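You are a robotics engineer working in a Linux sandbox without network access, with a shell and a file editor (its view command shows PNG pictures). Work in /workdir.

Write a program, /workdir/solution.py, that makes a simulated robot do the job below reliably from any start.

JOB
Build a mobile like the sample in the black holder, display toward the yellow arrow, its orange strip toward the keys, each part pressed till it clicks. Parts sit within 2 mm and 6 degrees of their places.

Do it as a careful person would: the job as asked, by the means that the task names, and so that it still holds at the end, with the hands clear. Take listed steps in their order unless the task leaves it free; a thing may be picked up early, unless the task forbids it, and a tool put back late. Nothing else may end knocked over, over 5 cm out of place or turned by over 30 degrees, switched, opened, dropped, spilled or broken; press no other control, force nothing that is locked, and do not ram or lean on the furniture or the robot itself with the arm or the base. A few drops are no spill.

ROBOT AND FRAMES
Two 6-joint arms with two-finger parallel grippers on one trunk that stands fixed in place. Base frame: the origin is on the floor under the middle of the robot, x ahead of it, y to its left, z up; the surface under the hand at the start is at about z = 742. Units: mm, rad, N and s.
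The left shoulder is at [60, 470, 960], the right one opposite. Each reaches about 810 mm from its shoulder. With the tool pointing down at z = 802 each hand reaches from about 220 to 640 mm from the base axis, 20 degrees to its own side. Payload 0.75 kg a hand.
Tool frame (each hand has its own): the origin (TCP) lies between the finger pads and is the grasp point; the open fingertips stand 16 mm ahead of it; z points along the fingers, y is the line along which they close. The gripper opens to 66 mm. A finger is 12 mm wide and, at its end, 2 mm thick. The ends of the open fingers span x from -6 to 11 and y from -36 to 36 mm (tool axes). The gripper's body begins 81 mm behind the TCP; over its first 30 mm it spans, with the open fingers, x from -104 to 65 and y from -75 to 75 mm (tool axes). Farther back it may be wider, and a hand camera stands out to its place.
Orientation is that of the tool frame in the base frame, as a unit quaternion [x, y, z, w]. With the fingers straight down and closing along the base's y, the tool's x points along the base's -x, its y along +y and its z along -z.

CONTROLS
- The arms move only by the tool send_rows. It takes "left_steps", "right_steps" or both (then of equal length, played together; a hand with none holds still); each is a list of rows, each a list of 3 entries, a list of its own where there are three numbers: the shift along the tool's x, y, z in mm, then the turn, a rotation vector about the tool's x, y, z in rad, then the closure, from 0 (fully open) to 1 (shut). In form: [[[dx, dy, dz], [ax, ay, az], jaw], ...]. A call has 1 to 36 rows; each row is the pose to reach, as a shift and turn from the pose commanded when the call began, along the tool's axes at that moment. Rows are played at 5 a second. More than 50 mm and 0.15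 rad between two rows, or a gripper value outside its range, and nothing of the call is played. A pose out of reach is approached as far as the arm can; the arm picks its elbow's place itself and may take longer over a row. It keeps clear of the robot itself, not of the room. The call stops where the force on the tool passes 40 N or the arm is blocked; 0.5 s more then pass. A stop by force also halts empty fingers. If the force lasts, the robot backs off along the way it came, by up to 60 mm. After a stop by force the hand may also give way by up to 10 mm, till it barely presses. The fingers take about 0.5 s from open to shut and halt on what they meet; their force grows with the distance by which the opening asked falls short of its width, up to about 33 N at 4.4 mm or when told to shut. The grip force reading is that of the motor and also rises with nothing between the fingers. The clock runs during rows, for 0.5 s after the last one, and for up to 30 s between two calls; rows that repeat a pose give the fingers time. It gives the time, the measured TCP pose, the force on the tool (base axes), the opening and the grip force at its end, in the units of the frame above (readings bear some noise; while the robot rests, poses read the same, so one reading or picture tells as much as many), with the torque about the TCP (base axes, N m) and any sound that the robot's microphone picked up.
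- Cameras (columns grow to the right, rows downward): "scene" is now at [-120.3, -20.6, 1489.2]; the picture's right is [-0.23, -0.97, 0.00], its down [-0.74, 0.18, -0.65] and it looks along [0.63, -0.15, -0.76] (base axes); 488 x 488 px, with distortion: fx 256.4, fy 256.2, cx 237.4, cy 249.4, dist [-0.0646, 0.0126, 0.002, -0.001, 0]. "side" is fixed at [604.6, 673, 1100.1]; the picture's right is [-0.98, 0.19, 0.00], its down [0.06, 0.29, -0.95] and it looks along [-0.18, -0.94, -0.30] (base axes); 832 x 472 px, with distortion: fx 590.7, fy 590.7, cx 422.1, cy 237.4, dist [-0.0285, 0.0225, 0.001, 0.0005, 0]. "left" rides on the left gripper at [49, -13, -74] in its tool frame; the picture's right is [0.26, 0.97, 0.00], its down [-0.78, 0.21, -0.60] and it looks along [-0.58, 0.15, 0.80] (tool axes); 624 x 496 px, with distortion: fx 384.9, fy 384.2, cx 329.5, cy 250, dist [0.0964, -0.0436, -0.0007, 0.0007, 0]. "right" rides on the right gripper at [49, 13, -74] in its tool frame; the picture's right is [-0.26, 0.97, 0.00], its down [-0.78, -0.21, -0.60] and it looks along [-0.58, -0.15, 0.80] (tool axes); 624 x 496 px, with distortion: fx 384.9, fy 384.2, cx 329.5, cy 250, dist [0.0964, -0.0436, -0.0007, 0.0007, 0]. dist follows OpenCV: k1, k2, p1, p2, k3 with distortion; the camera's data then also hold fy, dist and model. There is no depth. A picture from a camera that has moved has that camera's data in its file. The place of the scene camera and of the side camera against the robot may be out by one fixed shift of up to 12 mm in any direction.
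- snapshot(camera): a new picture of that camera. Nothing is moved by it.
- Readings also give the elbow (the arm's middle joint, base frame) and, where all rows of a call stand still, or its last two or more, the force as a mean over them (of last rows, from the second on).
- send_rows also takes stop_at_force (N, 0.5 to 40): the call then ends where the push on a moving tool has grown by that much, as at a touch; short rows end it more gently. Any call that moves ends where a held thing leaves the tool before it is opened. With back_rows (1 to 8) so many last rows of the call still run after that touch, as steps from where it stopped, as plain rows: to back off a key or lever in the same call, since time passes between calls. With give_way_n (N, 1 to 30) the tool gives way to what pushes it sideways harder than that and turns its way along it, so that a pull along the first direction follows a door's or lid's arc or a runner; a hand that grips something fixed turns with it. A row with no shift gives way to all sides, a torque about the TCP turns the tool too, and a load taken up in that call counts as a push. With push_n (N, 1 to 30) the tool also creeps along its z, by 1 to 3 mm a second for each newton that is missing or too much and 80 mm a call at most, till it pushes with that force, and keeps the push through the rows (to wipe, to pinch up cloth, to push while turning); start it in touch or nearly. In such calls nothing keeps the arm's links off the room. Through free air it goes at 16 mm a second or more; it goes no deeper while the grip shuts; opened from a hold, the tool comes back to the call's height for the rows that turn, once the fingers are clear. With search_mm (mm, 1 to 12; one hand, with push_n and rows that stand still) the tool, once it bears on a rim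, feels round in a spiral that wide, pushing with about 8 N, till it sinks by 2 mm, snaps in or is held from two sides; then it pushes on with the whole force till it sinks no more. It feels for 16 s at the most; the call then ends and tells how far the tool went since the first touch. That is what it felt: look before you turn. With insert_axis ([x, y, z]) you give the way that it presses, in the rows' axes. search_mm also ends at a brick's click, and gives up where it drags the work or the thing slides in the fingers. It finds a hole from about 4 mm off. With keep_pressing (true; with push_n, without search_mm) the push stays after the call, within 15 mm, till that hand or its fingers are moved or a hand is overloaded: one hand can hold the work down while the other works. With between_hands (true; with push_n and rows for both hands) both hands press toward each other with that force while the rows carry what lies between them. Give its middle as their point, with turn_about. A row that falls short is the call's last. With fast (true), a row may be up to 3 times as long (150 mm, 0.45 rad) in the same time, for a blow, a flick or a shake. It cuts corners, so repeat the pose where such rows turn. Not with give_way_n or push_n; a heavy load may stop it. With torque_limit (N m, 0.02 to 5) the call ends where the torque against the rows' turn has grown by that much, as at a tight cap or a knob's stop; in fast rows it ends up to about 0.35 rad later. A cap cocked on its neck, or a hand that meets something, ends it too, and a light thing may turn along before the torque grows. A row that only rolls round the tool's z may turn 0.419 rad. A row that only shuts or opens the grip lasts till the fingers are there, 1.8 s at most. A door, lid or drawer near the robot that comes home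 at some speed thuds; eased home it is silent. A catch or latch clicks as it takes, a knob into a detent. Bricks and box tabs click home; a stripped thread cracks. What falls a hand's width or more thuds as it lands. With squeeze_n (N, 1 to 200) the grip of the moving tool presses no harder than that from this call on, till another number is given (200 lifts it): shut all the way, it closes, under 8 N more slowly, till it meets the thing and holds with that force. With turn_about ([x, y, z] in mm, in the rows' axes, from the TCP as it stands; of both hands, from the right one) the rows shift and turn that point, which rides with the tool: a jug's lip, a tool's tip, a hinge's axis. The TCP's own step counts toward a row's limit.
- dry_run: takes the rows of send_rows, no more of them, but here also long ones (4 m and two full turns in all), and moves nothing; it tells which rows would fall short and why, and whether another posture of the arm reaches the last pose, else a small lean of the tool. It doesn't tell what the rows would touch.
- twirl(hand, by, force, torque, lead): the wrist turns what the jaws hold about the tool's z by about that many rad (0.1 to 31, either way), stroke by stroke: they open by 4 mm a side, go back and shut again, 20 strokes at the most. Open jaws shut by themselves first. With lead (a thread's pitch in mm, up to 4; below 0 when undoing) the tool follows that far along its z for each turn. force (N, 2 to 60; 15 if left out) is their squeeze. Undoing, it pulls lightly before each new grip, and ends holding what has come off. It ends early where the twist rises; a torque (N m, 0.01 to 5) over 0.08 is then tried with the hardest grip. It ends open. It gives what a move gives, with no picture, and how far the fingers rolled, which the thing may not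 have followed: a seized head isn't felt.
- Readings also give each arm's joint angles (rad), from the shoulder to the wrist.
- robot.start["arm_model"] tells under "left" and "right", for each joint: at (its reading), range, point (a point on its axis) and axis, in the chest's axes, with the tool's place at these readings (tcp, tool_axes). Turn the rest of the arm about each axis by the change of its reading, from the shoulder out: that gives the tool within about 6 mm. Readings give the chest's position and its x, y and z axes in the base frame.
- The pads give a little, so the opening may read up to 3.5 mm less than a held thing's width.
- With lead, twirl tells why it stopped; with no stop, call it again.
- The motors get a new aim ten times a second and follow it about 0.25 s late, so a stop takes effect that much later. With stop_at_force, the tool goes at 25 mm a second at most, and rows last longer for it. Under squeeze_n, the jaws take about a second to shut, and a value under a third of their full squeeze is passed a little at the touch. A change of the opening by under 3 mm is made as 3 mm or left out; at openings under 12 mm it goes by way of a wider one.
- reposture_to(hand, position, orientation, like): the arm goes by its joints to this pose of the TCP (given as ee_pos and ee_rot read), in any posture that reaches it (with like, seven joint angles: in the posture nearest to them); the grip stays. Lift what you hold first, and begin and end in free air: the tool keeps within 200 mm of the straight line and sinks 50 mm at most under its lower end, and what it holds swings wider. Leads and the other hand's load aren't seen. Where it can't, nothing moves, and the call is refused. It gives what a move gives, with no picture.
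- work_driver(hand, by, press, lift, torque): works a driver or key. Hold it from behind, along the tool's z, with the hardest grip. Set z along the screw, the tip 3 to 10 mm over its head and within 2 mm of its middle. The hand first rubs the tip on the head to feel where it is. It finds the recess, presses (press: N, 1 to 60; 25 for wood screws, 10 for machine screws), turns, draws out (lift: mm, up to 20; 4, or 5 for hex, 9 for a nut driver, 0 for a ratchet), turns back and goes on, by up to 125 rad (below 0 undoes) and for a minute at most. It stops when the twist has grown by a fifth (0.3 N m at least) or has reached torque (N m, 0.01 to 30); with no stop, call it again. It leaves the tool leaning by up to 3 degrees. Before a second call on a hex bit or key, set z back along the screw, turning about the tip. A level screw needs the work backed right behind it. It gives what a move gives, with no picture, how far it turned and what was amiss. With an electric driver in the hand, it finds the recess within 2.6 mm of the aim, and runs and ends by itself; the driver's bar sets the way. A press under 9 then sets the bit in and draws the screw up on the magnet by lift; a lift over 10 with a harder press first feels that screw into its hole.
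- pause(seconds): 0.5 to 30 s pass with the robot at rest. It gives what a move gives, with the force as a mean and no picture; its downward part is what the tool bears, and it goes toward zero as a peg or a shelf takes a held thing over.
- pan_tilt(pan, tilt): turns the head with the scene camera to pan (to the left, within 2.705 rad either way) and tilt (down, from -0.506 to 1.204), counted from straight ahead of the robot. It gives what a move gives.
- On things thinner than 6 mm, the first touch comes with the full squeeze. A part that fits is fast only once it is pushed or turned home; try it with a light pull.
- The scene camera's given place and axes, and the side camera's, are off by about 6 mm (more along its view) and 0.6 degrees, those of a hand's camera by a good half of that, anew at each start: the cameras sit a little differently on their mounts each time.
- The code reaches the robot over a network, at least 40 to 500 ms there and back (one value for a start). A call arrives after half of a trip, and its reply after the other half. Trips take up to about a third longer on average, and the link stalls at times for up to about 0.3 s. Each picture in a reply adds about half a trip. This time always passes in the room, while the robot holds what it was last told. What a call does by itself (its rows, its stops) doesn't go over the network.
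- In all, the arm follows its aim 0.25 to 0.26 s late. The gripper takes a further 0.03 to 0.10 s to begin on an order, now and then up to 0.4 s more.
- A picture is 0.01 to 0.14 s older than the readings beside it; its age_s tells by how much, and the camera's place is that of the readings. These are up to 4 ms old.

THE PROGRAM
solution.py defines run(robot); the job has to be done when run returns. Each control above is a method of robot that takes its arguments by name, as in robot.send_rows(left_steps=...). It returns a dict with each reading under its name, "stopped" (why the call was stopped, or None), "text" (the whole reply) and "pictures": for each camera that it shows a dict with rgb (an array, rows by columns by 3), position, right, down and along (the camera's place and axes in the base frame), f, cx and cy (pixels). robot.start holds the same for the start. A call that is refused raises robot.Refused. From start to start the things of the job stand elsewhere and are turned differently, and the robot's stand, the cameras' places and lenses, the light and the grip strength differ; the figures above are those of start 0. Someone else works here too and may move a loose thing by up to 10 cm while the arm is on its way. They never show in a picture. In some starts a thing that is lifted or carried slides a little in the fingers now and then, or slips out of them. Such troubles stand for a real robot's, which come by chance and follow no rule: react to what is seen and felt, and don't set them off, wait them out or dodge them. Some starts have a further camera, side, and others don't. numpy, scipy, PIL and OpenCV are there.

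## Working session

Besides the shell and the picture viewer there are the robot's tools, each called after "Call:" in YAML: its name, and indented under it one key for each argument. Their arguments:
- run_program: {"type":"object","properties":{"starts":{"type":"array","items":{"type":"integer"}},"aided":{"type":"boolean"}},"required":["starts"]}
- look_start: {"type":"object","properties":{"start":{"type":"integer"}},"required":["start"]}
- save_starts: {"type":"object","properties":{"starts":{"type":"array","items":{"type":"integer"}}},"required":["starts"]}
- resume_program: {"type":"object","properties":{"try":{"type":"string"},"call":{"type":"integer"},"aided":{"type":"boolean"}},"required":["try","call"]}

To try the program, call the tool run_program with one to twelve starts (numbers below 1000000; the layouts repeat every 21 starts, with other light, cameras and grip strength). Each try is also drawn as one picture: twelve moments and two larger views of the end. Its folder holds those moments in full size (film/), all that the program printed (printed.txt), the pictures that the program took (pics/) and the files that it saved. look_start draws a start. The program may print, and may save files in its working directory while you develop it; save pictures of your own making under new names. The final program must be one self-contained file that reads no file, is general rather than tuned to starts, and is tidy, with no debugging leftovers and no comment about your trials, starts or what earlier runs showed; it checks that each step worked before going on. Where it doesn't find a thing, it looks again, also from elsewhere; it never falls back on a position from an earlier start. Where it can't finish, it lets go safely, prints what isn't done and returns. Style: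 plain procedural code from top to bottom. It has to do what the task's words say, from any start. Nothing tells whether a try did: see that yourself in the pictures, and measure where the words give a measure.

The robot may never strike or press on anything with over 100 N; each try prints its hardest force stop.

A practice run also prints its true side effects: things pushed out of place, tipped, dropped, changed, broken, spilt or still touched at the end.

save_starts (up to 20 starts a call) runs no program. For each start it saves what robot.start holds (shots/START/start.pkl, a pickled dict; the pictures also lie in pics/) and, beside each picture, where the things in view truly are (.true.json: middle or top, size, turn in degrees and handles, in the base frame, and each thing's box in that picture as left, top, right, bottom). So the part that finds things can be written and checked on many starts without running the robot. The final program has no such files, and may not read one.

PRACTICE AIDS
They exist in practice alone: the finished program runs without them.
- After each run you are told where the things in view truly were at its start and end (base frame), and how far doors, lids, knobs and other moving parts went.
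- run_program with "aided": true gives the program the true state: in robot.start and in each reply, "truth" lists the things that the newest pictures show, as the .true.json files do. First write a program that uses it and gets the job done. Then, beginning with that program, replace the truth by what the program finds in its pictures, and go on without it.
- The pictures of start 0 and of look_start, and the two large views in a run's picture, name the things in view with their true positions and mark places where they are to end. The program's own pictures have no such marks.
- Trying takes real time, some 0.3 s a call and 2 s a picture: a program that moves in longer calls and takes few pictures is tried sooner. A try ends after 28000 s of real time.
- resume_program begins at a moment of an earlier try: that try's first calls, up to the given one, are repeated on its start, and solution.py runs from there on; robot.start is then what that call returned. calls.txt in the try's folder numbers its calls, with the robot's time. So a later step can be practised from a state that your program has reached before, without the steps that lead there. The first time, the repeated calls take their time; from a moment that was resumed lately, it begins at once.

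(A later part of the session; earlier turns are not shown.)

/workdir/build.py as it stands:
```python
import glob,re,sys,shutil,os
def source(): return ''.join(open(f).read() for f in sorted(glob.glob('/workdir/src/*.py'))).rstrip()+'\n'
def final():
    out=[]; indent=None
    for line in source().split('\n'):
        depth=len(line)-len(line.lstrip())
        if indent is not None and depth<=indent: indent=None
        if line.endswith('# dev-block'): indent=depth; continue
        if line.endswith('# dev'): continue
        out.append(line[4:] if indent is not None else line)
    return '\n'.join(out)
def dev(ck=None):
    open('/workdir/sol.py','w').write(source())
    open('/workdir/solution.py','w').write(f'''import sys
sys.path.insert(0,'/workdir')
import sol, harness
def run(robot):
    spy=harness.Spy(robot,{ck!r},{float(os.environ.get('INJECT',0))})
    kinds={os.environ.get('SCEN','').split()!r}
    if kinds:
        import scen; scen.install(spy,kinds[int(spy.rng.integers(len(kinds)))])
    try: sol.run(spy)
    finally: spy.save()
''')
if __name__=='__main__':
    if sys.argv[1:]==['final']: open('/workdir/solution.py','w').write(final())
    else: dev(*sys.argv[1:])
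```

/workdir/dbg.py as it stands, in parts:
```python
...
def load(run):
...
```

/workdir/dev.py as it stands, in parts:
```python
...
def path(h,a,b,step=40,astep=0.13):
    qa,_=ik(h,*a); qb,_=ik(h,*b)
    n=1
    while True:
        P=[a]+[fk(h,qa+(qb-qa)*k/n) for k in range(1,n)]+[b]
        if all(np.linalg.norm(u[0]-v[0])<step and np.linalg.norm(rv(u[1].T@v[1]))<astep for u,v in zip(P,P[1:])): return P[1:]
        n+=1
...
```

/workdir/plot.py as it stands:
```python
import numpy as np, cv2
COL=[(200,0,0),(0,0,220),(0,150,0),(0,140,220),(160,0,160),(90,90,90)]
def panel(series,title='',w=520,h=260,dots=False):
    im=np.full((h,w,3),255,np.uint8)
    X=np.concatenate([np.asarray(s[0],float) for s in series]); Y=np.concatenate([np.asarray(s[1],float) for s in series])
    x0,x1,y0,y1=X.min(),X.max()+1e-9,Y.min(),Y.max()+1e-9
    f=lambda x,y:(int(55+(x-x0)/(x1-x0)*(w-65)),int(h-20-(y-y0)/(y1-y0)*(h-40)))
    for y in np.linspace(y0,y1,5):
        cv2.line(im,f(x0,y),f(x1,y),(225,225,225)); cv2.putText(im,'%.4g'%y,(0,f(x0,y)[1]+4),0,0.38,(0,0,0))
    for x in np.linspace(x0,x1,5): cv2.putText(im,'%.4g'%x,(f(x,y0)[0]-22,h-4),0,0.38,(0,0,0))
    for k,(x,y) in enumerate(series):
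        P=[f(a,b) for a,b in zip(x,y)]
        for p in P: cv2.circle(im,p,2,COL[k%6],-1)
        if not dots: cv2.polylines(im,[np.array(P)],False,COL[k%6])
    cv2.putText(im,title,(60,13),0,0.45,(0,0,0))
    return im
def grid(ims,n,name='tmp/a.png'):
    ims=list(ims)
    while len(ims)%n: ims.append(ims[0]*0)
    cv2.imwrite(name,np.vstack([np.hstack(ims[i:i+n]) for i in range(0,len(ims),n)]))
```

```bash
cd /workdir && sed -n 225,262p runs/037_start616/calls.txt | tr '\n' ';'; echo; echo; sed -n 672,712p runs/037_start618/calls.txt | tr '\n' ';'; echo; cat > t110.py <<'E'
import sys,glob,cv2,numpy as np,os
ims=[]
for spec in sys.argv[1:]:
    run,a,b=spec.split(':')
    snaps=[int(l.split()[0]) for l in open(f'runs/{run}/calls.txt') if 'snapshot' in l]
    fs=sorted((f for f in glob.glob(f'runs/{run}/pics/*.png') if f.endswith(('left.png','right.png')) and not os.path.basename(f).startswith('000')),key=lambda f:int(os.path.basename(f).split('_')[0]))
    for n,f in zip(snaps,fs):
        if int(a)<=n<=int(b):
            im=cv2.resize(cv2.imread(f),(468,372),interpolation=cv2.INTER_AREA); im=(255*(im/255)**0.8).astype(np.uint8)
            cv2.putText(im,f'{run[-3:]} call {n} {os.path.basename(f)}',(5,18),0,0.55,(0,255,255),2); ims.append(im)
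    ims+=[0*ims[0]]*(-len(ims)%4)
cv2.imwrite('tmp/b.png',np.vstack([np.hstack(ims[i:i+4]) for i in range(0,len(ims),4)]))
E
python t110.py 037_start616:215:262 037_start618:668:712
```

```text
225 564.2 s send_rows;226 565.3 s send_rows;227 566.4 s send_rows;228 567.5 s send_rows;229 568.6 s send_rows;230 569.7 s send_rows;231 570.8 s send_rows;232 571.9 s send_rows;233 573.2 s send_rows;234 574.6 s send_rows;235 576.9 s send_rows;236 578.6 s send_rows;237 579.5 s reposture_to;238 582.0 s send_rows;239 582.3 s snapshot;240 588.8 s send_rows;241 593.2 s send_rows;242 597.9 s send_rows;243 602.2 s send_rows;244 602.4 s snapshot;245 604.9 s send_rows;246 606.0 s send_rows;247 607.1 s send_rows;248 608.2 s send_rows;249 609.3 s send_rows;250 610.4 s send_rows;251 611.5 s send_rows;252 612.4 s reposture_to;253 613.9 s send_rows;254 615.2 s send_rows;255 616.9 s send_rows;256 620.5 s send_rows;257 620.7 s snapshot;258 625.9 s send_rows;259 626.1 s snapshot;260 630.3 s send_rows;261 630.5 s snapshot;262 635.8 s send_rows;

672 1282.9 s send_rows;673 1284.1 s send_rows;674 1285.4 s send_rows;675 1286.6 s send_rows;676 1287.8 s send_rows;677 1289.0 s send_rows;678 1290.2 s send_rows;679 1291.5 s send_rows;680 1292.7 s send_rows;681 1294.1 s send_rows;682 1295.6 s send_rows;683 1298.1 s send_rows;684 1299.9 s send_rows;685 1302.9 s send_rows;686 1303.2 s snapshot;687 1312.5 s send_rows;688 1315.5 s send_rows;689 1316.5 s reposture_to;690 1320.1 s send_rows;691 1323.3 s send_rows;692 1323.6 s snapshot;693 1327.5 s send_rows;694 1328.7 s send_rows;695 1329.9 s send_rows;696 1331.1 s send_rows;697 1332.3 s send_rows;698 1333.6 s send_rows;699 1334.8 s send_rows;700 1336.0 s send_rows;701 1337.0 s reposture_to;702 1338.4 s send_rows;703 1340.5 s send_rows;704 1343.9 s send_rows;705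 1344.2 s snapshot;706 1357.6 s send_rows;707 1361.7 s send_rows;708 1365.7 s send_rows;709 1366.1 s snapshot;710 1368.6 s send_rows;711 1369.8 s send_rows;712 1371.0 s send_rows;
```

View /workdir/tmp/b.png

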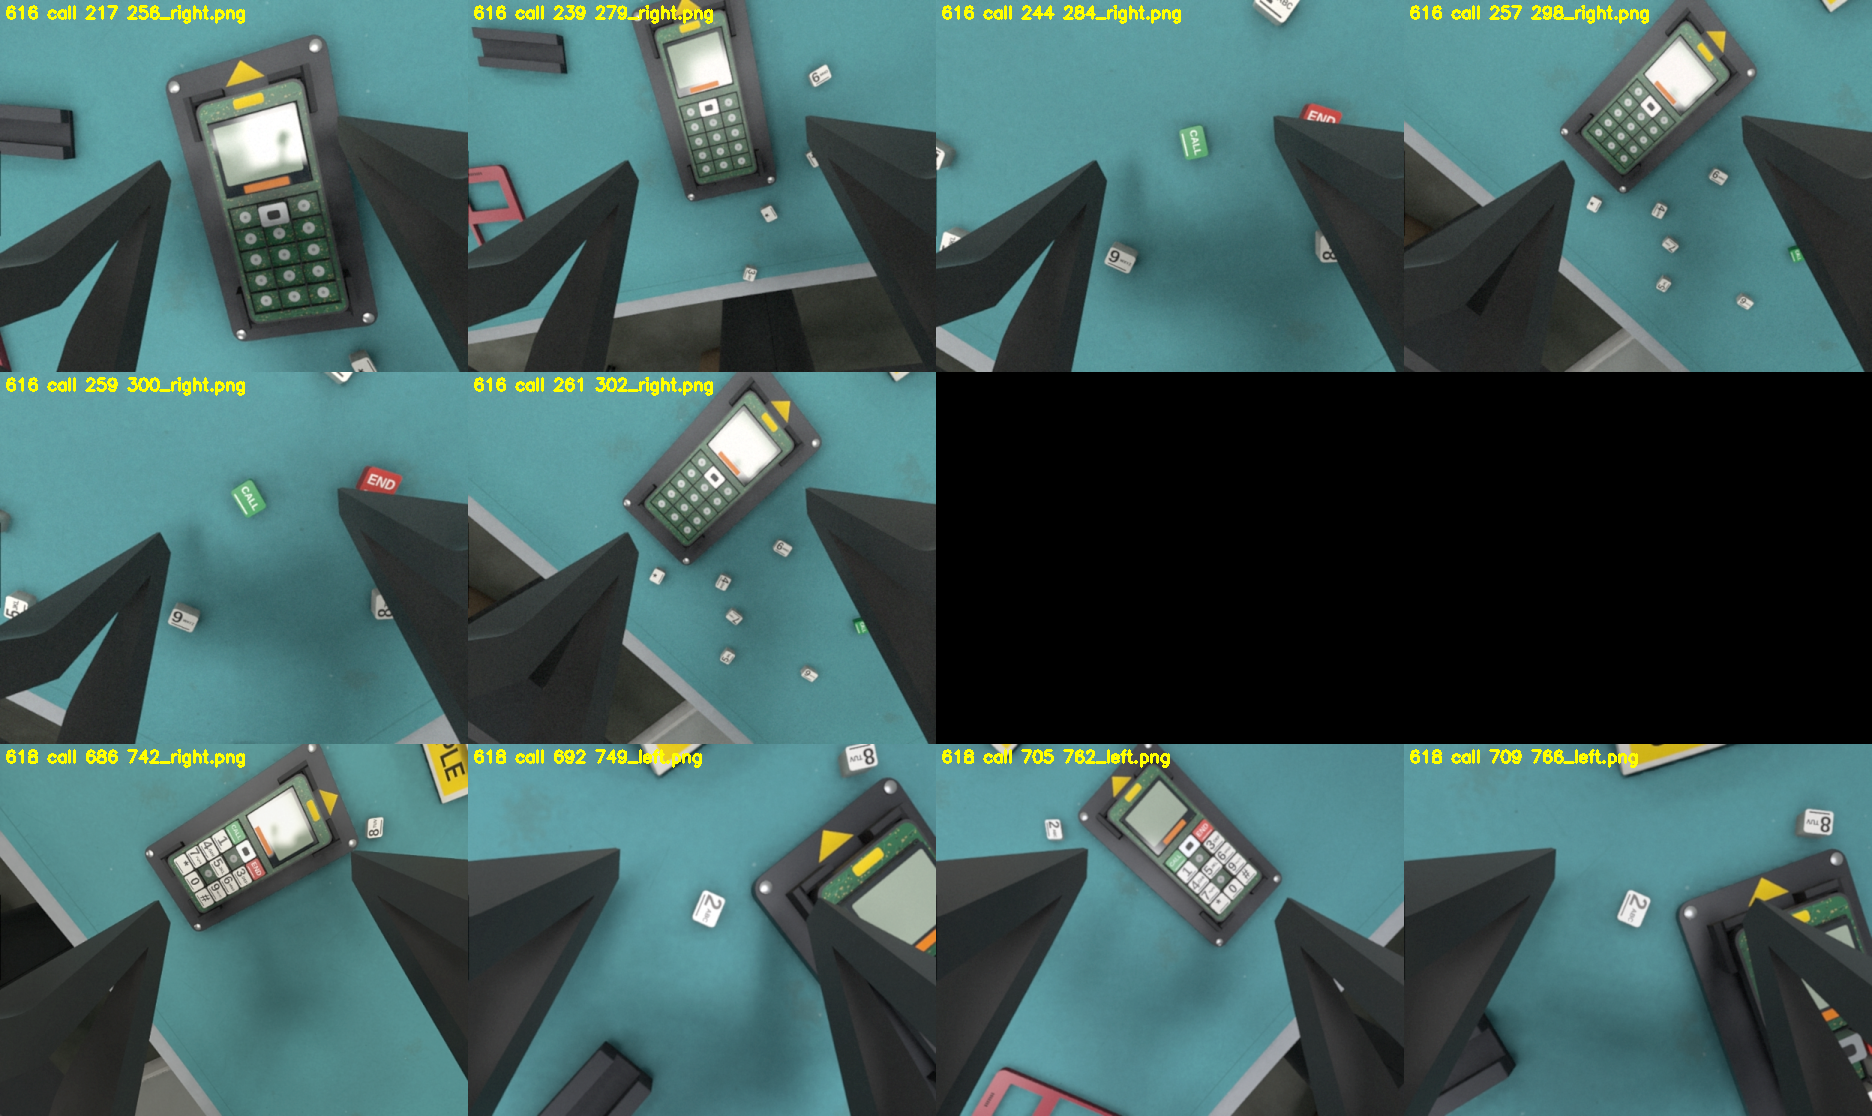

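```bash
cd /workdir && grep -l "passed its limit" runs/0[23]*/printed.txt | while read f; do echo $f $(grep "passed its limit" $f | cut -c1-70); done; cat t34.py; cat > t111.py <<'E'
# largest force readings in the lowering before a grip
import pickle,glob,sys,numpy as np
from dbg import *
out=[]
for d in sorted(g for r in sys.argv[1:] for g in glob.glob(f'runs/{r}_*')):
    L=pickle.load(open(d+'/log.pkl','rb')); n=0; seq=[]
    for name,k,r,tag in L[1:]:
        if name in('send_rows','snapshot','reposture_to'): n+=1
        if name=='snapshot': seq=[]
        if name=='send_rows':
            h=next(iter(k))[:-6]; seq.append((n,np.array(r[h+'_ft_force'])))
        if name=='grip' and len(seq)>2:
            F=np.array([f for _,f in seq[1:-1]]); i=np.linalg.norm(F,axis=1).argmax()
            out.append((np.linalg.norm(F[i]),d[5:],seq[1+i][0],len(F),r[0],F[i],r[1]))
out.sort(key=lambda x:-x[0]); print(len(out),np.percentile([o[0] for o in out],[50,90,99]))
for o in out[:14]: print('%.0f'%o[0],*o[1:])
E
python t111.py 031 034 036
```

```text
runs/023_start0/printed.txt sol.Trouble: the right arm was stopped: stopped in row 9 (right hand):
runs/027_start100/printed.txt 4: the right arm was stopped: stopped in row 2 (right hand): the force
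runs/028_start115/printed.txt 6: the right arm was stopped: stopped in row 2 (right hand): the force 1: the right arm was stopped: stopped in row 2 (right hand): the force 1: the right arm was stopped: stopped in row 1 (right hand): the force
runs/028_start116/printed.txt 3: the right arm was stopped: stopped in row 2 (right hand): the force
runs/037_start616/printed.txt call: the right arm was stopped: stopped in row 2 (right hand): the fo
runs/037_start618/printed.txt 2: the left arm was stopped: stopped in row 1 (left hand): the force o
from ana import *
run=sys.argv[1]; a,b=int(sys.argv[2]),int(sys.argv[3])
i=0
for n,k,r,tag in notes(run)[1:]:
    if isinstance(r,dict) and 'text' in r:
        i+=1
        if a<=i<=b:
            h=[l for l in r['text'].split('\n') if l.startswith('heard')]
            hand='left' if 'left_steps' in k or k.get('camera')=='left' or k.get('hand')=='left' else 'right'
            if n=='snapshot':
                T=[(t['name'][:10],np.round(t['centre'],1).tolist(),t['foot_top_z'],t.get('yaw')) for t in r.get('truth',[]) if any(w in t['name'] for w in sys.argv[4:])]
                print(i,n,hand,T)
            else: print(i,n,hand,tag,r.get(hand+'_ee_pos'),r.get(hand+'_ft_force'),r.get(hand+'_width'),h)
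    elif a<=i<=b and n not in('state','seated','known','observe'): print('    ',n,str(r)[:200].replace('\n',' '))
693 [ 4.69  8.54 11.19]
13 034_start444 328 7 6 [-8.5  8.7  2.9] [0.02 0.88 0.49 0.  ]
12 031_start402 352 11 6 [-7.9  8.9  2.1] [-0.43 -0.77  0.55  0.  ]
12 036_start465 317 10 6 [-8.3  8.   2.7] [0.13 0.5  0.88 0.  ]
12 031_start407 793 12 2 [-9.8 -5.9  1.5] [-0.09  0.1   2.55  0.01]
11 034_start446 110 7 display [-8.3  6.3  4.7] [-0.44  0.63  1.15 -0.  ]
11 034_start445 1009 8 8 [-8.9  6.6  2.5] [-0.24 -0.57  0.57 -0.  ]
11 034_start456 312 9 4 [-7.5  8.2  1.5] [ 0.09  0.06  0.4  -0.  ]
11 036_start571 878 9 8 [-8.7  6.9  1.4] [-0.16  0.04  0.13 -0.  ]
11 034_start457 360 11 * [-8.6 -6.   2.7] [ 0.41  0.23 -0.08 -0.  ]
11 034_start442 148 6 call [-7.6  7.4  2. ] [ 0.3  -0.18  0.23 -0.  ]
11 036_start466 784 6 2 [-8.1  6.6  2.4] [-0.66  0.15 -0.16  0.  ]
11 036_start465 617 8 7 [-8.9 -5.2  2.7] [0.17 0.61 0.4  0.  ]
11 036_start508 872 5 8 [-8.4  6.1  2.4] [-0.38  0.1  -0.27  0.  ]
11 031_start403 1039 7 8 [-8.5  6.1  1.7] [ 0.35 -0.01 -0.39  0.  ]
```

```bash
cd /workdir && cat > t112.py <<'E'
import pickle,sys
from dbg import *
for d in sys.argv[1:]:
    L=pickle.load(open(f'runs/{d}/log.pkl','rb')); C=[(n,k,r) for n,k,r,t in L[1:] if n in('send_rows','snapshot','reposture_to')]
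    for i,(n,k,r) in enumerate(C):
        if r.get('stopped') and 'limit' in r['stopped']:
            print(d,i+1)
            for n,k,r in C[i-8:i+3]:
                if n!='send_rows': print('   ',n); continue
                h=next(iter(k))[:-6]; rows=k[h+'_steps']
                print('   ',len(rows),np.array(rows[-1][0]),np.array(rows[-1][1])*57.3,round(rows[-1][2],2),r[h+'_ee_pos'],r[h+'_ft_force'],r[h+'_ft_torque'],r[h+'_width'],bool(r['stopped']))
E
python t112.py 027_start100 028_start115 028_start116
```

```text
027_start100 296
    7 [-17.22   2.    33.28] [-0.33 -1.    0.18] 1.0 [361.5, 62.1, 795.9] [0.5, 2.7, 1.7] [-0.09, -0.01, 0.07] 0.0 False
    2 [-0.47 -0.25  3.56] [ 0.04  0.21 -0.07] 1.0 [362.3, 62.9, 791.8] [1.3, 2.3, 2.5] [-0.04, 0.06, -0.01] 0.0 False
    2 [-1.23 -0.31  2.99] [ 0.06 -0.06 -0.02] 1.0 [362.4, 63.3, 790.9] [0.7, 0.5, 1.2] [-0.06, 0.05, -0.01] 0.0 False
    2 [-1.3  -0.14  2.29] [ 0.02 -0.14 -0.02] 1.0 [362.7, 63.3, 788.4] [0.6, 1.2, 1.3] [-0.06, 0.03, 0.03] 0.0 False
    2 [-0.78 -0.25  0.61] [ 0.07 -0.16  0.11] 1.0 [361.9, 62.1, 787.1] [-0.8, -3.4, 3.4] [0.05, -0.06, 0.03] 0.0 False
    2 [ 6.78 -0.8  -8.54] [0.31 1.12 0.15] 1.0 [362.4, 63.1, 787.0] [3.5, 5.3, 0.2] [-0.13, -0.01, 0.04] 0.0 False
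    2 [-9.05 -0.03  9.57] [-0.39 -1.26 -0.21] 1.0 [362.6, 63.3, 786.7] [2.4, 4.3, 4.8] [-0.09, 0.07, 0.06] 0.0 False
    3 [-19.06   1.95  18.44] [-0.47 -2.8  -0.28] 1.0 [362.2, 62.6, 785.8] [1.1, 1.7, 14.6] [-0.02, 0.03, -0.05] 0.0 False
    3 [-13.59   1.39  12.62] [-0.44 -2.01 -0.21] 1.0 [362.2, 62.5, 785.9] [1.2, 2.0, 1.7] [-0.06, 0.0, -0.06] 0.2 True
    reposture_to
    3 [ 12.11  -0.74 -20.49] [ 0.34  0.9  -0.1 ] 1.0 [362.2, 61.4, 797.5] [-1.0, -0.5, -2.5] [0.07, -0.02, -0.02] 0.0 False
028_start115 377
    10 [13.27 10.11 48.3 ] [ 11.7    3.57 -29.29] 0.0 [598.8, -483.8, 829.8] [3.5, 0.3, -1.8] [-0.01, 0.1, 0.02] 66.0 False
    snapshot
    19 [-5.17  9.12 22.16] [-1.85 -6.66 80.93] 0.0 [600.9, -489.7, 815.9] [-5.0, 0.0, 2.3] [-0.02, -0.08, 0.06] 66.0 False
    18 [ 7.13 -4.08 14.57] [-5.92 -2.41 85.66] 0.0 [616.7, -498.0, 818.4] [-3.0, 1.1, 9.2] [-0.35, 0.04, 0.05] 66.0 False
    18 [-23.86  -8.16  -1.88] [-6.49  2.27 85.74] 0.0 [624.6, -515.1, 815.2] [-5.9, 0.1, 1.4] [-0.02, 0.05, 0.1] 66.0 False
    18 [-14.75   0.8   15.77] [ 1.13  3.65 71.19] 0.0 [653.1, -496.3, 831.8] [6.9, 6.4, 14.0] [-0.57, 0.04, 0.22] 65.3 False
    13 [-23.82   1.06  25.76] [ 0.11 -1.06  0.15] 0.55 [649.7, -504.4, 813.6] [-12.2, 8.2, 30.2] [-0.01, 0.36, 0.02] 29.9 False
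    3 [-19.97  20.68  -2.08] [-5.93 -5.77 -0.48] 0.55 [651.6, -503.8, 815.8] [-2.7, 12.0, 34.4] [0.99, -0.03, -0.01] 32.0 False
    10 [ 30.57 -17.3  -78.57] [ 0.88  7.16 10.33] 0.0 [650.7, -491.3, 815.5] [-1.0, 0.4, 3.3] [-0.21, -0.09, -0.06] 50.7 True
    reposture_to
    8 [-36.81  35.44 -44.14] [-2.21 -1.31 14.34] 0.0 [602.5, -501.2, 829.1] [4.7, 6.9, -2.9] [-0.07, 0.11, 0.1] 64.6 False
028_start115 652
    2 [-3.91 -0.59  1.46] [ 0.18 -0.82  0.01] 0.61 [641.6, -530.0, 785.4] [-14.5, 0.2, 18.3] [-0.23, -0.11, -0.09] 25.2 False
    reposture_to
    8 [ -2.13   7.2  -57.17] [ 1.47 -0.89 -2.99] 0.0 [609.7, -541.2, 829.8] [4.2, -0.5, -1.6] [-0.02, -0.04, -0.05] 66.0 False
    snapshot
    10 [-0.9  -5.49 48.79] [ 6.07  7.42 -7.06] 0.0 [627.8, -533.7, 789.0] [-11.1, 0.1, 1.7] [-0.03, 0.15, -0.24] 65.3 False
    6 [-16.91  -0.07  22.94] [ 0.11 -0.09 -0.36] 0.55 [636.3, -534.0, 780.4] [-21.3, 1.9, 18.8] [-0.08, -0.1, -0.05] 28.2 False
    2 [-3.41 -2.69  1.68] [ 0.75 -0.5   1.07] 0.55 [636.3, -534.3, 780.3] [-21.2, 1.3, 18.9] [-0.23, -0.18, -0.14] 28.2 False
    2 [-3.34 -2.74  1.84] [ 0.78 -0.44  1.06] 0.55 [636.3, -533.1, 780.7] [-20.2, 1.3, 20.7] [-0.27, -0.21, -0.1] 28.2 False
    11 [ 28.9    1.75 -75.85] [-7.74 -6.19  5.46] 0.0 [632.4, -544.2, 782.4] [-4.8, -3.5, 9.5] [-0.57, -0.85, -0.53] 43.9 True
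    reposture_to
    11 [ 16.27 -13.76 -50.49] [-6.83 -7.99  5.29] 0.0 [608.1, -541.8, 829.8] [3.9, -1.5, -2.2] [0.04, 0.04, 0.04] 66.0 False
028_start115 661
    reposture_to
    11 [ 16.27 -13.76 -50.49] [-6.83 -7.99  5.29] 0.0 [608.1, -541.8, 829.8] [3.9, -1.5, -2.2] [0.04, 0.04, 0.04] 66.0 False
    snapshot
    9 [ 4.09 -6.57 49.88] [ 5.4   3.98 -7.32] 0.0 [629.2, -529.4, 790.2] [-13.3, 1.8, 2.4] [-0.06, 0.04, -0.26] 65.6 False
    6 [-15.29  -0.27  23.94] [ 0.08 -0.04 -0.38] 0.55 [639.0, -531.9, 782.3] [-22.6, 1.0, 19.7] [-0.1, -0.02, -0.09] 28.2 False
    2 [-2.83 -3.18  2.49] [ 0.89 -0.21  0.81] 0.55 [639.3, -531.8, 782.0] [-23.2, 1.1, 21.9] [-0.27, -0.14, -0.2] 27.9 False
    2 [-3.08 -3.06  2.27] [ 0.87 -0.32  0.63] 0.55 [638.7, -527.9, 781.8] [-22.7, 1.5, 23.4] [-0.27, -0.15, -0.16] 27.9 False
    2 [-3.25  0.12  1.65] [-0.03 -0.52  0.51] 0.55 [639.2, -529.5, 781.6] [-23.4, 0.5, 24.8] [-0.26, -0.16, -0.13] 27.9 False
    9 [ 23.73   2.73 -79.99] [-7.18 -2.65  5.88] 0.0 [633.9, -540.4, 783.2] [-16.3, -1.0, 11.0] [-0.43, -0.11, -0.59] 64.3 True
    reposture_to
    9 [ 12.11 -12.89 -51.17] [-6.84 -4.36  5.86] 0.0 [609.9, -539.5, 829.4] [3.8, -0.3, -1.1] [-0.03, -0.08, 0.02] 66.0 False
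028_start116 1045
    16 [ 0.58  0.14 10.85] [ 2.17  3.1  55.98] 0.0 [658.7, -500.4, 827.6] [4.7, 7.6, 13.6] [-0.62, -0.18, 0.26] 64.8 False
    12 [-22.42  -1.07  26.67] [ 0.41 -0.82  0.24] 0.59 [652.9, -511.3, 803.6] [-11.7, 8.4, 25.4] [-0.45, -0.02, -0.11] 25.2 False
    2 [-21.12  14.4   -1.64] [-4.17 -6.06  0.49] 0.59 [653.1, -513.2, 801.8] [-0.7, 10.3, 27.5] [-0.43, -0.13, 0.04] 25.2 False
    2 [-19.27  13.82  -1.41] [-3.93 -5.57 -0.84] 0.59 [637.3, -520.6, 780.6] [0.9, 13.0, 16.9] [-0.3, -0.38, 0.15] 25.2 False
    2 [-2.33  9.31  3.88] [-2.87 -0.17  0.34] 0.59 [638.2, -523.1, 780.0] [-5.2, 16.2, 20.8] [-0.42, -0.15, 0.03] 24.2 False
    2 [-2.17  6.71  3.97] [-2.18 -0.13 -0.41] 0.59 [640.4, -525.4, 779.3] [-9.2, 16.6, 23.2] [-0.68, -0.09, 0.05] 24.2 False
    2 [-3.22  4.39  3.34] [-1.52 -0.5   0.03] 0.59 [641.4, -526.9, 778.7] [-11.9, 19.5, 27.9] [-0.81, -0.42, -0.09] 24.0 False
    2 [-3.44  2.95  2.99] [-1.11 -0.61 -0.44] 0.59 [641.6, -527.7, 778.4] [-15.3, 19.8, 28.3] [-0.72, -0.6, -0.14] 24.0 False
    2 [-3.31  2.16  2.95] [-0.9  -0.58 -0.5 ] 0.59 [641.7, -526.2, 778.9] [-8.1, 0.8, 6.2] [-0.4, -0.43, -0.16] 26.6 True
    reposture_to
    13 [ 102.47 -193.44  -38.43] [ 16.86   5.19 -18.91] 0.0 [649.7, -308.0, 799.9] [-7.3, -1.0, 1.5] [0.01, -0.07, -0.02] 65.8 False
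```

```bash
cd /workdir && cat > solution.py <<'E'
def run(robot):
    print(robot.start["text"])
E
```

```text
(no output)
```

Call:
resume_program:
  try: "037_start616"
  call: 250
  aided: true

```text
start 616: the program ran to its end; ended at 611 s after 0 calls; force stops 0; side effects: none; picture: runs/039_start616/film.png
truly, at the start (base frame, mm): keypad phone body middle [376.0, 62.0, 749.0], turned -80.0 degrees; small display middle [560.0, 117.0, 755.0], turned -108.0 degrees; call keycap middle [484.0, -251.0, 745.0], turned -127.0 degrees; end keycap middle [527.0, -288.0, 745.0], turned -68.0 degrees; one keycap middle [580.0, -424.0, 745.0], turned 33.0 degrees; two keycap middle [549.0, -240.0, 745.0], turned -85.0 degrees; three keycap middle [297.0, -28.0, 745.0], turned 152.0 degrees; four keycap middle [411.0, -114.0, 745.0], turned -160.0 degrees; five keycap middle [351.0, -185.0, 745.0], turned 15.0 degrees; six keycap middle [480.0, -126.0, 745.0], turned -73.0 degrees; seven keycap middle [392.0, -152.0, 745.0], turned 97.0 degrees; eight keycap middle [487.0, -340.0, 745.0], turned 46.0 degrees; nine keycap middle [407.0, -262.0, 745.0], turned -76.0 degrees; star keycap middle [364.0, -62.0, 745.0], turned 17.0 degrees; hash keycap middle [579.0, -166.0, 745.0], turned -146.0 degrees; red front cover middle [410.0, 221.0, 745.0], turned -96.0 degrees
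truly, at the end (base frame, mm): keypad phone body middle [480.0, -30.0, 763.0], turned -90.0 degrees; small display middle [514.0, -30.0, 765.0], turned -89.0 degrees; call keycap middle [484.0, -251.0, 745.0], turned -127.0 degrees; end keycap middle [527.0, -288.0, 745.0], turned -68.0 degrees; one keycap middle [580.0, -424.0, 745.0], turned 33.0 degrees; two keycap middle [549.0, -240.0, 745.0], turned -85.0 degrees; three keycap middle [297.0, -28.0, 745.0], turned 152.0 degrees; four keycap middle [411.0, -114.0, 745.0], turned -160.0 degrees; five keycap middle [351.0, -185.0, 745.0], turned 15.0 degrees; six keycap middle [480.0, -126.0, 745.0], turned -73.0 degrees; seven keycap middle [392.0, -152.0, 745.0], turned 97.0 degrees; eight keycap middle [487.0, -340.0, 745.0], turned 46.0 degrees; nine keycap middle [407.0, -262.0, 745.0], turned -76.0 degrees; star keycap middle [364.0, -62.0, 745.0], turned 17.0 degrees; hash keycap middle [579.0, -166.0, 745.0], turned -146.0 degrees; red front cover middle [410.0, 221.0, 745.0], turned -96.0 degrees
clock: 610.4
left_ee_pos: [326.0, 406.9, 1005.8]
left_ee_rot: [0.023, 0.999, 0.013, -0.021]
left_ft_force: [-0.7, 0.1, -0.3]
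left_ft_torque: [-0.01, -0.03, 0.02]
left_width: 65.8
left_gripper_force: 0.1
left_joint angles: [0.244, -0.23, 0.0, 2.004, -0.016, 1.417, 0.202]
left_elbow: [50.0, 472.9, 1266.0]
right_ee_pos: [485.3, -261.2, 764.1]
right_ee_rot: [0.892, 0.413, 0.163, -0.09]
right_ft_force: [-3.2, -0.5, 1.6]
right_ft_torque: [0.04, 0.03, -0.05]
right_width: 22.9
right_gripper_force: 0.1
right_joint angles: [0.374, 0.583, 0.0, 1.848, 0.483, 0.433, 2.234]
right_elbow: [260.0, -391.0, 1178.0]
right joints allow a turn about the tool's z of: [0.698, -5.236]
chest position: [0.0, -0.0, 960.1]
chest axes: [[1.0, 0.0, 0.0], [0.0, 1.0, 0.0], [0.0, 0.0, 1.0]]
head pan, tilt: [-0.038, 0.799]
```

Call:
resume_program:
  try: "037_start616"
  call: 251
  aided: true

```text
start 616: the program ran to its end; ended at 612 s after 0 calls; force stops 1, the hardest at 40 N; side effects: none; picture: runs/040_start616/film.png
truly, at the start (base frame, mm): keypad phone body middle [376.0, 62.0, 749.0], turned -80.0 degrees; small display middle [560.0, 117.0, 755.0], turned -108.0 degrees; call keycap middle [484.0, -251.0, 745.0], turned -127.0 degrees; end keycap middle [527.0, -288.0, 745.0], turned -68.0 degrees; one keycap middle [580.0, -424.0, 745.0], turned 33.0 degrees; two keycap middle [549.0, -240.0, 745.0], turned -85.0 degrees; three keycap middle [297.0, -28.0, 745.0], turned 152.0 degrees; four keycap middle [411.0, -114.0, 745.0], turned -160.0 degrees; five keycap middle [351.0, -185.0, 745.0], turned 15.0 degrees; six keycap middle [480.0, -126.0, 745.0], turned -73.0 degrees; seven keycap middle [392.0, -152.0, 745.0], turned 97.0 degrees; eight keycap middle [487.0, -340.0, 745.0], turned 46.0 degrees; nine keycap middle [407.0, -262.0, 745.0], turned -76.0 degrees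; star keycap middle [364.0, -62.0, 745.0], turned 17.0 degrees; hash keycap middle [579.0, -166.0, 745.0], turned -146.0 degrees; red front cover middle [410.0, 221.0, 745.0], turned -96.0 degrees
truly, at the end (base frame, mm): keypad phone body middle [480.0, -30.0, 763.0], turned -90.0 degrees; small display middle [514.0, -30.0, 765.0], turned -89.0 degrees; call keycap middle [485.0, -247.0, 745.0], turned -110.0 degrees; end keycap middle [527.0, -288.0, 745.0], turned -68.0 degrees; one keycap middle [580.0, -424.0, 745.0], turned 33.0 degrees; two keycap middle [549.0, -240.0, 745.0], turned -85.0 degrees; three keycap middle [297.0, -28.0, 745.0], turned 152.0 degrees; four keycap middle [411.0, -114.0, 745.0], turned -160.0 degrees; five keycap middle [351.0, -185.0, 745.0], turned 15.0 degrees; six keycap middle [480.0, -126.0, 745.0], turned -73.0 degrees; seven keycap middle [392.0, -152.0, 745.0], turned 97.0 degrees; eight keycap middle [487.0, -340.0, 745.0], turned 46.0 degrees; nine keycap middle [407.0, -262.0, 745.0], turned -76.0 degrees; star keycap middle [364.0, -62.0, 745.0], turned 17.0 degrees; hash keycap middle [579.0, -166.0, 745.0], turned -146.0 degrees; red front cover middle [410.0, 221.0, 745.0], turned -96.0 degrees
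clock: 611.5
left_ee_pos: [326.0, 406.9, 1005.8]
left_ee_rot: [0.022, 0.999, 0.013, -0.021]
left_ft_force: [-0.7, 0.1, -0.3]
left_ft_torque: [-0.01, -0.03, 0.02]
left_width: 65.8
left_gripper_force: 0.1
left_joint angles: [0.244, -0.23, 0.0, 2.004, -0.016, 1.417, 0.202]
left_elbow: [50.0, 472.9, 1266.0]
right_ee_pos: [487.9, -260.1, 767.6]
right_ee_rot: [0.891, 0.413, 0.168, -0.09]
right_ft_force: [0.7, 1.1, 0.5]
right_ft_torque: [0.02, 0.07, -0.03]
right_width: 4.0
right_gripper_force: 0.1
right_joint angles: [0.374, 0.578, 0.0, 1.845, 0.485, 0.433, 2.234]
right_elbow: [259.0, -392.0, 1179.0]
right joints allow a turn about the tool's z of: [0.698, -5.236]
chest position: [0.0, -0.0, 960.1]
chest axes: [[1.0, 0.0, 0.0], [0.0, 1.0, 0.0], [0.0, 0.0, 1.0]]
head pan, tilt: [-0.038, 0.799]
stops so far: 1, the hardest at 40 N
stopped in row 2 (right hand): the force on the tool passed its limit at 40 N (the readings are from after the stop); the commanded pose is now the measured one
```

```bash
cd /workdir && cat > solution.py <<'E'
import pickle
def run(robot):
    s=robot.start; h='left' if s['left_width']<60 else 'right'
    print(h,[ (k,s[k]) for k in s if k.startswith(h) and 'joint' not in k])
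    a=robot.snapshot(camera=h)
    print([t for t in a['truth'] if t['name'].startswith(('call','two'))])
    r=robot.send_rows(**{h+'_steps':[[[0,0,0],[0,0,0],1.0]]*4},squeeze_n=200)
    print(r['stopped'],[(k,r[k]) for k in r if k.startswith(h) and 'joint' not in k])
    b=robot.snapshot(camera=h)
    print([t for t in b['truth'] if t['name'].startswith(('call','two'))])
E
```

```text
(no output)
```

Call:
resume_program:
  try: "037_start616"
  call: 250
  aided: true

```text
start 616: the program ran to its end; ended at 613 s after 3 calls; force stops 0; side effects: kp call is still touched; picture: runs/041_start616/film.png
truly, at the start (base frame, mm): keypad phone body middle [376.0, 62.0, 749.0], turned -80.0 degrees; small display middle [560.0, 117.0, 755.0], turned -108.0 degrees; call keycap middle [484.0, -251.0, 745.0], turned -127.0 degrees; end keycap middle [527.0, -288.0, 745.0], turned -68.0 degrees; one keycap middle [580.0, -424.0, 745.0], turned 33.0 degrees; two keycap middle [549.0, -240.0, 745.0], turned -85.0 degrees; three keycap middle [297.0, -28.0, 745.0], turned 152.0 degrees; four keycap middle [411.0, -114.0, 745.0], turned -160.0 degrees; five keycap middle [351.0, -185.0, 745.0], turned 15.0 degrees; six keycap middle [480.0, -126.0, 745.0], turned -73.0 degrees; seven keycap middle [392.0, -152.0, 745.0], turned 97.0 degrees; eight keycap middle [487.0, -340.0, 745.0], turned 46.0 degrees; nine keycap middle [407.0, -262.0, 745.0], turned -76.0 degrees; star keycap middle [364.0, -62.0, 745.0], turned 17.0 degrees; hash keycap middle [579.0, -166.0, 745.0], turned -146.0 degrees; red front cover middle [410.0, 221.0, 745.0], turned -96.0 degrees
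truly, at the end (base frame, mm): keypad phone body middle [480.0, -30.0, 763.0], turned -90.0 degrees; small display middle [514.0, -30.0, 765.0], turned -89.0 degrees; call keycap middle [483.0, -254.0, 746.0], turned -128.0 degrees; end keycap middle [527.0, -288.0, 745.0], turned -68.0 degrees; one keycap middle [580.0, -424.0, 745.0], turned 33.0 degrees; two keycap middle [549.0, -240.0, 745.0], turned -85.0 degrees; three keycap middle [297.0, -28.0, 745.0], turned 152.0 degrees; four keycap middle [411.0, -114.0, 745.0], turned -160.0 degrees; five keycap middle [351.0, -185.0, 745.0], turned 15.0 degrees; six keycap middle [480.0, -126.0, 745.0], turned -73.0 degrees; seven keycap middle [392.0, -152.0, 745.0], turned 97.0 degrees; eight keycap middle [487.0, -340.0, 745.0], turned 46.0 degrees; nine keycap middle [407.0, -262.0, 745.0], turned -76.0 degrees; star keycap middle [364.0, -62.0, 745.0], turned 17.0 degrees; hash keycap middle [579.0, -166.0, 745.0], turned -146.0 degrees; red front cover middle [410.0, 221.0, 745.0], turned -96.0 degrees
right [('right_ee_pos', [485.3, -261.2, 764.1]), ('right_ee_rot', [0.892, 0.413, 0.163, -0.09]), ('right_ft_force', [-3.2, -0.5, 1.6]), ('right_ft_torque', [0.04, 0.03, -0.05]), ('right_width', 22.9), ('right_gripper_force', 0.1), ('right_elbow', [260.0, -391.0, 1178.0])]
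[{'name': 'call keycap', 'centre': [484.0, -251.0, 745.0], 'size': [15.0, 11.0, 7.0], 'yaw': -127.0, 'tilt': 0, 'foot_top_z': [742.0, 749.0]}, {'name': 'two keycap', 'centre': [549.0, -240.0, 745.0], 'size': [15.0, 11.0, 7.0], 'yaw': -85.0, 'tilt': 0, 'foot_top_z': [742.0, 749.0]}]
None [('right_ee_pos', [486.0, -260.6, 765.0]), ('right_ee_rot', [0.892, 0.411, 0.164, -0.091]), ('right_ft_force', [-3.3, -0.3, 3.5]), ('right_mean force', [-2.95, -0.59, 4.56]), ('right_ft_torque', [0.01, 0.06, -0.02]), ('right_width', 10.2), ('right_gripper_force', 33.0), ('right_elbow', [260.1, -391.9, 1178.1])]
[{'name': 'call keycap', 'centre': [483.0, -254.0, 746.0], 'size': [15.0, 11.0, 7.0], 'yaw': -128.0, 'tilt': 2, 'foot_top_z': [742.0, 750.0]}, {'name': 'two keycap', 'centre': [549.0, -240.0, 745.0], 'size': [15.0, 11.0, 7.0], 'yaw': -85.0, 'tilt': 0, 'foot_top_z': [742.0, 749.0]}]
```

Call:
resume_program:
  try: "037_start618"
  call: 699
  aided: true

```text
start 618: the program ran to its end; ended at 1338 s after 3 calls; force stops 0; side effects: kp two is still touched; picture: runs/042_start618/film.png
truly, at the start (base frame, mm): keypad phone body middle [372.0, 112.0, 749.0], turned -86.0 degrees; small display middle [530.0, 147.0, 755.0], turned -81.0 degrees; call keycap middle [486.0, -125.0, 745.0], turned 3.0 degrees; end keycap middle [522.0, -209.0, 745.0], turned -36.0 degrees; one keycap middle [518.0, -137.0, 745.0], turned 145.0 degrees; two keycap middle [569.0, 38.0, 745.0], turned 118.0 degrees; three keycap middle [419.0, 45.0, 745.0], turned -45.0 degrees; four keycap middle [353.0, -231.0, 745.0], turned -118.0 degrees; five keycap middle [538.0, -315.0, 745.0], turned 63.0 degrees; six keycap middle [611.0, -334.0, 745.0], turned -64.0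 degrees; seven keycap middle [365.0, -49.0, 745.0], turned 115.0 degrees; eight keycap middle [581.0, -68.0, 745.0], turned 66.0 degrees; nine keycap middle [424.0, -228.0, 745.0], turned -130.0 degrees; star keycap middle [575.0, -193.0, 745.0], turned 172.0 degrees; zero keycap middle [481.0, -246.0, 745.0], turned -104.0 degrees; hash keycap middle [363.0, 38.0, 745.0], turned 5.0 degrees
truly, at the end (base frame, mm): keypad phone body middle [480.0, -30.0, 763.0], turned -90.0 degrees; small display middle [514.0, -30.0, 765.0], turned -90.0 degrees; call keycap middle [480.0, -14.0, 767.0], turned -90.0 degrees; end keycap middle [480.0, -47.0, 767.0], turned -90.0 degrees; one keycap middle [467.0, -14.0, 767.0], turned -90.0 degrees; two keycap middle [570.0, 39.0, 746.0], turned 128.0 degrees; three keycap middle [467.0, -47.0, 767.0], turned -90.0 degrees; four keycap middle [454.0, -14.0, 767.0], turned -90.0 degrees; five keycap middle [454.0, -30.0, 767.0], turned -90.0 degrees; six keycap middle [454.0, -47.0, 767.0], turned -90.0 degrees; seven keycap middle [441.0, -14.0, 767.0], turned -90.0 degrees; eight keycap middle [581.0, -68.0, 745.0], turned 66.0 degrees; nine keycap middle [441.0, -47.0, 767.0], turned -90.0 degrees; star keycap middle [428.0, -14.0, 767.0], turned -90.0 degrees; zero keycap middle [428.0, -30.0, 767.0], turned -90.0 degrees; hash keycap middle [428.0, -47.0, 767.0], turned -90.0 degrees
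left [('left_ee_pos', [567.9, 48.4, 761.0]), ('left_ee_rot', [0.862, -0.398, 0.279, 0.143]), ('left_ft_force', [-1.1, 1.1, -0.8]), ('left_ft_torque', [-0.02, 0.04, 0.03]), ('left_width', 25.7), ('left_gripper_force', 0.0), ('left_elbow', [287.0, 299.2, 1072.0])]
[{'name': 'call keycap', 'centre': [480.0, -14.0, 767.0], 'size': [15.0, 11.0, 7.0], 'yaw': -90.0, 'tilt': 0, 'foot_top_z': [763.0, 770.0]}, {'name': 'two keycap', 'centre': [569.0, 38.0, 745.0], 'size': [15.0, 11.0, 7.0], 'yaw': 118.0, 'tilt': 0, 'foot_top_z': [742.0, 749.0]}]
None [('left_ee_pos', [568.8, 48.9, 761.0]), ('left_ee_rot', [0.862, -0.399, 0.281, 0.141]), ('left_ft_force', [0.3, 0.5, -0.5]), ('left_mean force', [0.83, -0.16, 0.07]), ('left_ft_torque', [-0.04, -0.05, 0.0]), ('left_width', 10.2), ('left_gripper_force', 25.7), ('left_elbow', [287.0, 299.2, 1072.0])]
[{'name': 'call keycap', 'centre': [480.0, -14.0, 767.0], 'size': [15.0, 11.0, 7.0], 'yaw': -90.0, 'tilt': 0, 'foot_top_z': [763.0, 770.0]}, {'name': 'two keycap', 'centre': [570.0, 39.0, 746.0], 'size': [15.0, 11.0, 7.0], 'yaw': 128.0, 'tilt': 2, 'foot_top_z': [742.0, 750.0]}]
```

```bash
cd /workdir && ls runs/041_start616/pics runs/042_start618/pics | tail -30; python - <<'E'
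import cv2,glob,numpy as np,os
rows=[]
for d in ('041_start616','042_start618'):
    fs=sorted((f for f in glob.glob(f'runs/{d}/pics/*.png') if f.endswith(('left.png','right.png'))),key=lambda f:int(os.path.basename(f).split('_')[0]))[-2:]
    rows.append(np.hstack([cv2.resize((255*(cv2.imread(f)[90:330,170:490]/255)**0.7).astype(np.uint8),None,fx=2.5,fy=2.5,interpolation=cv2.INTER_CUBIC) for f in fs]))
cv2.imwrite('tmp/a.png',np.vstack(rows))
E
```

```text
runs/041_start616/pics:
293_right.json
293_right.png
295_right.json
295_right.png

runs/042_start618/pics:
758_left.json
758_left.png
760_left.json
760_left.png
```

View /workdir/tmp/a.png

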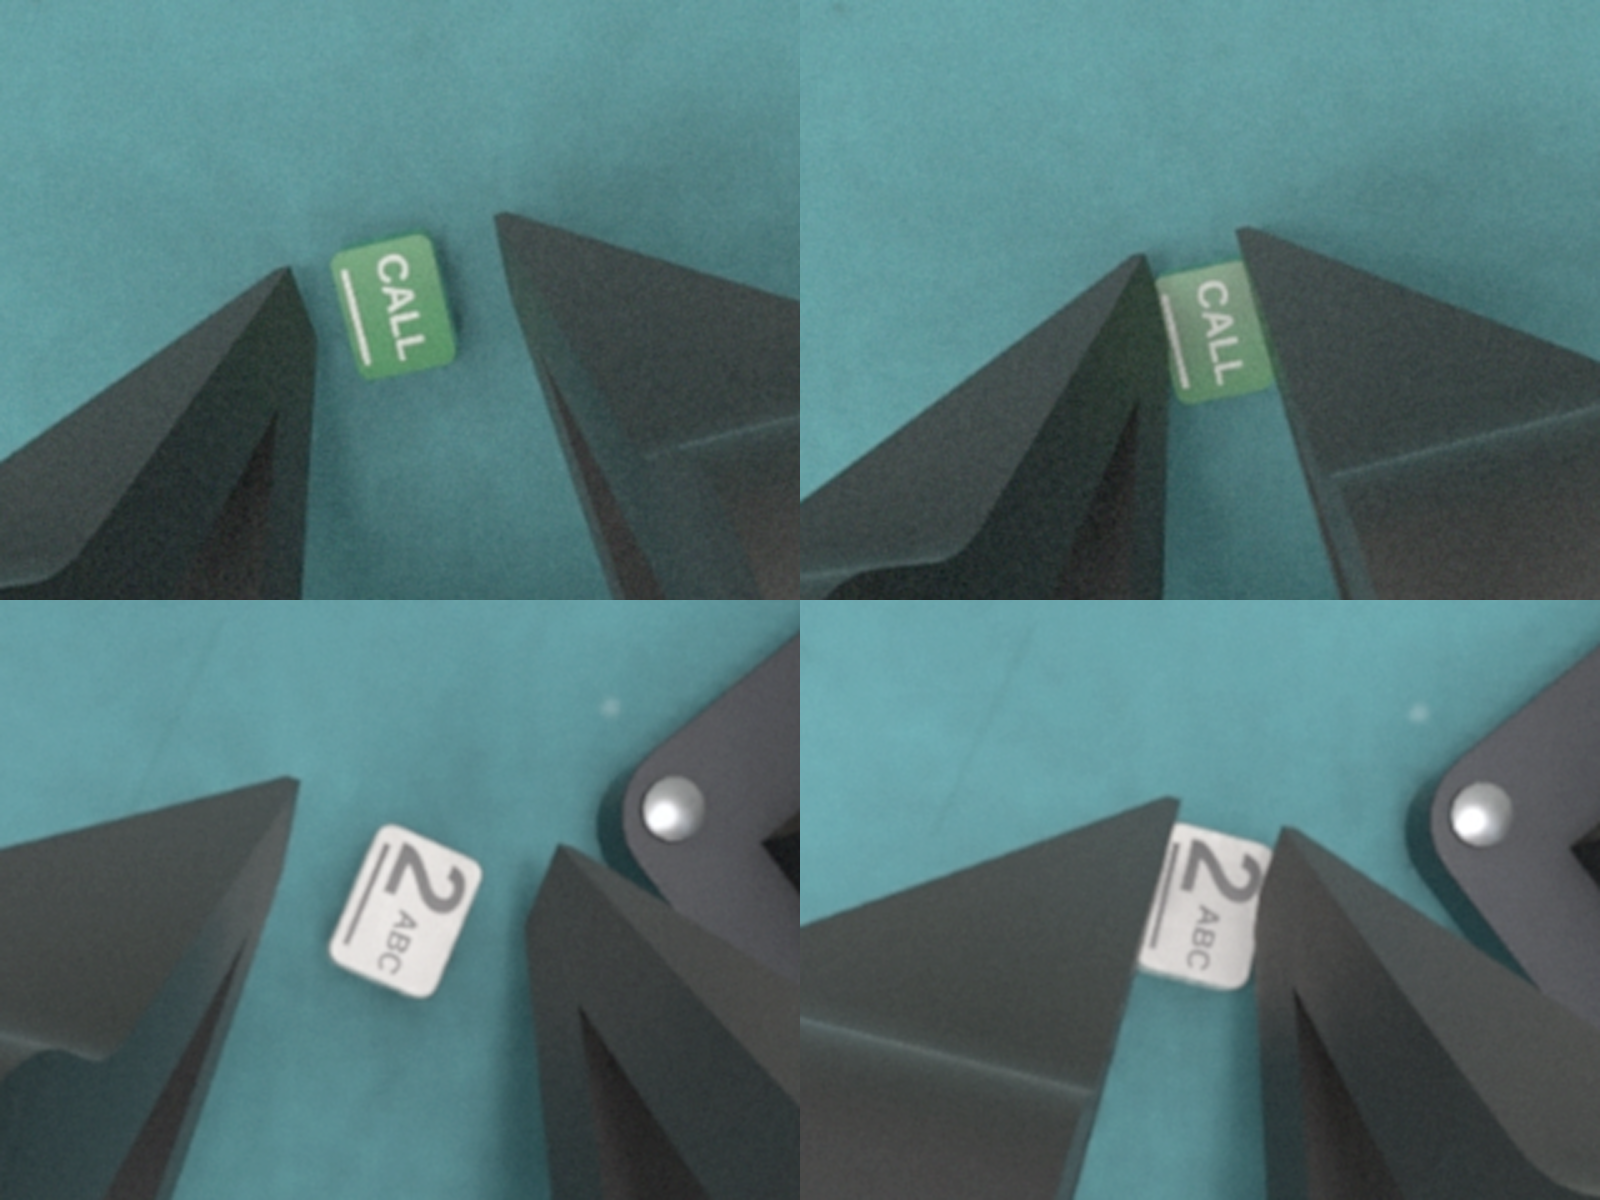

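```bash
cd /workdir && grep -c "fingers missed" runs/0{29,30,31,34,36,37}*/printed.txt | grep -v ":0"; cat > solution.py <<'E'
import sys
sys.path.insert(0,'/workdir')
import pickle, numpy as np
from sol import *
def run(robot):
    s=robot.start; h='left' if s['left_width']<60 else 'right'; rng=np.random.default_rng(1)
    j0=1-s[h+'_width']/66
    def rows(j,n,shift=(0,0,0),**k): return robot.send_rows(**{h+'_steps':[[list(shift),[0,0,0],j]]*n},**k)
    out={}
    t=s['clock']
    for i in range(45):
        mode=('none','200','6')[0 if i<15 else 1+i%2]
        k={} if mode=='none' else {'squeeze_n':float(mode)}
        a=rows(j0,2,**k)
        r=rows(1.0,4,**k)
        line=[mode,round(r['clock']-a['clock'],2),r[h+'_width'],r[h+'_gripper_force'],np.round(np.subtract(r[h+'_ee_pos'],a[h+'_ee_pos']),1).tolist(),r[h+'_ft_force'],r['stopped']]
        if mode=='6':
            q=rows(1.0,2,squeeze_n=200); line+=[q[h+'_width'],q[h+'_gripper_force'],round(q['clock']-r['clock'],2)]
        print(*line)
E
```

```text
runs/029_start207/printed.txt:1
runs/030_start302/printed.txt:1
runs/030_start306/printed.txt:1
runs/030_start307/printed.txt:1
runs/031_start407/printed.txt:1
runs/031_start408/printed.txt:1
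runs/031_start417/printed.txt:1
runs/037_start610/printed.txt:1
```

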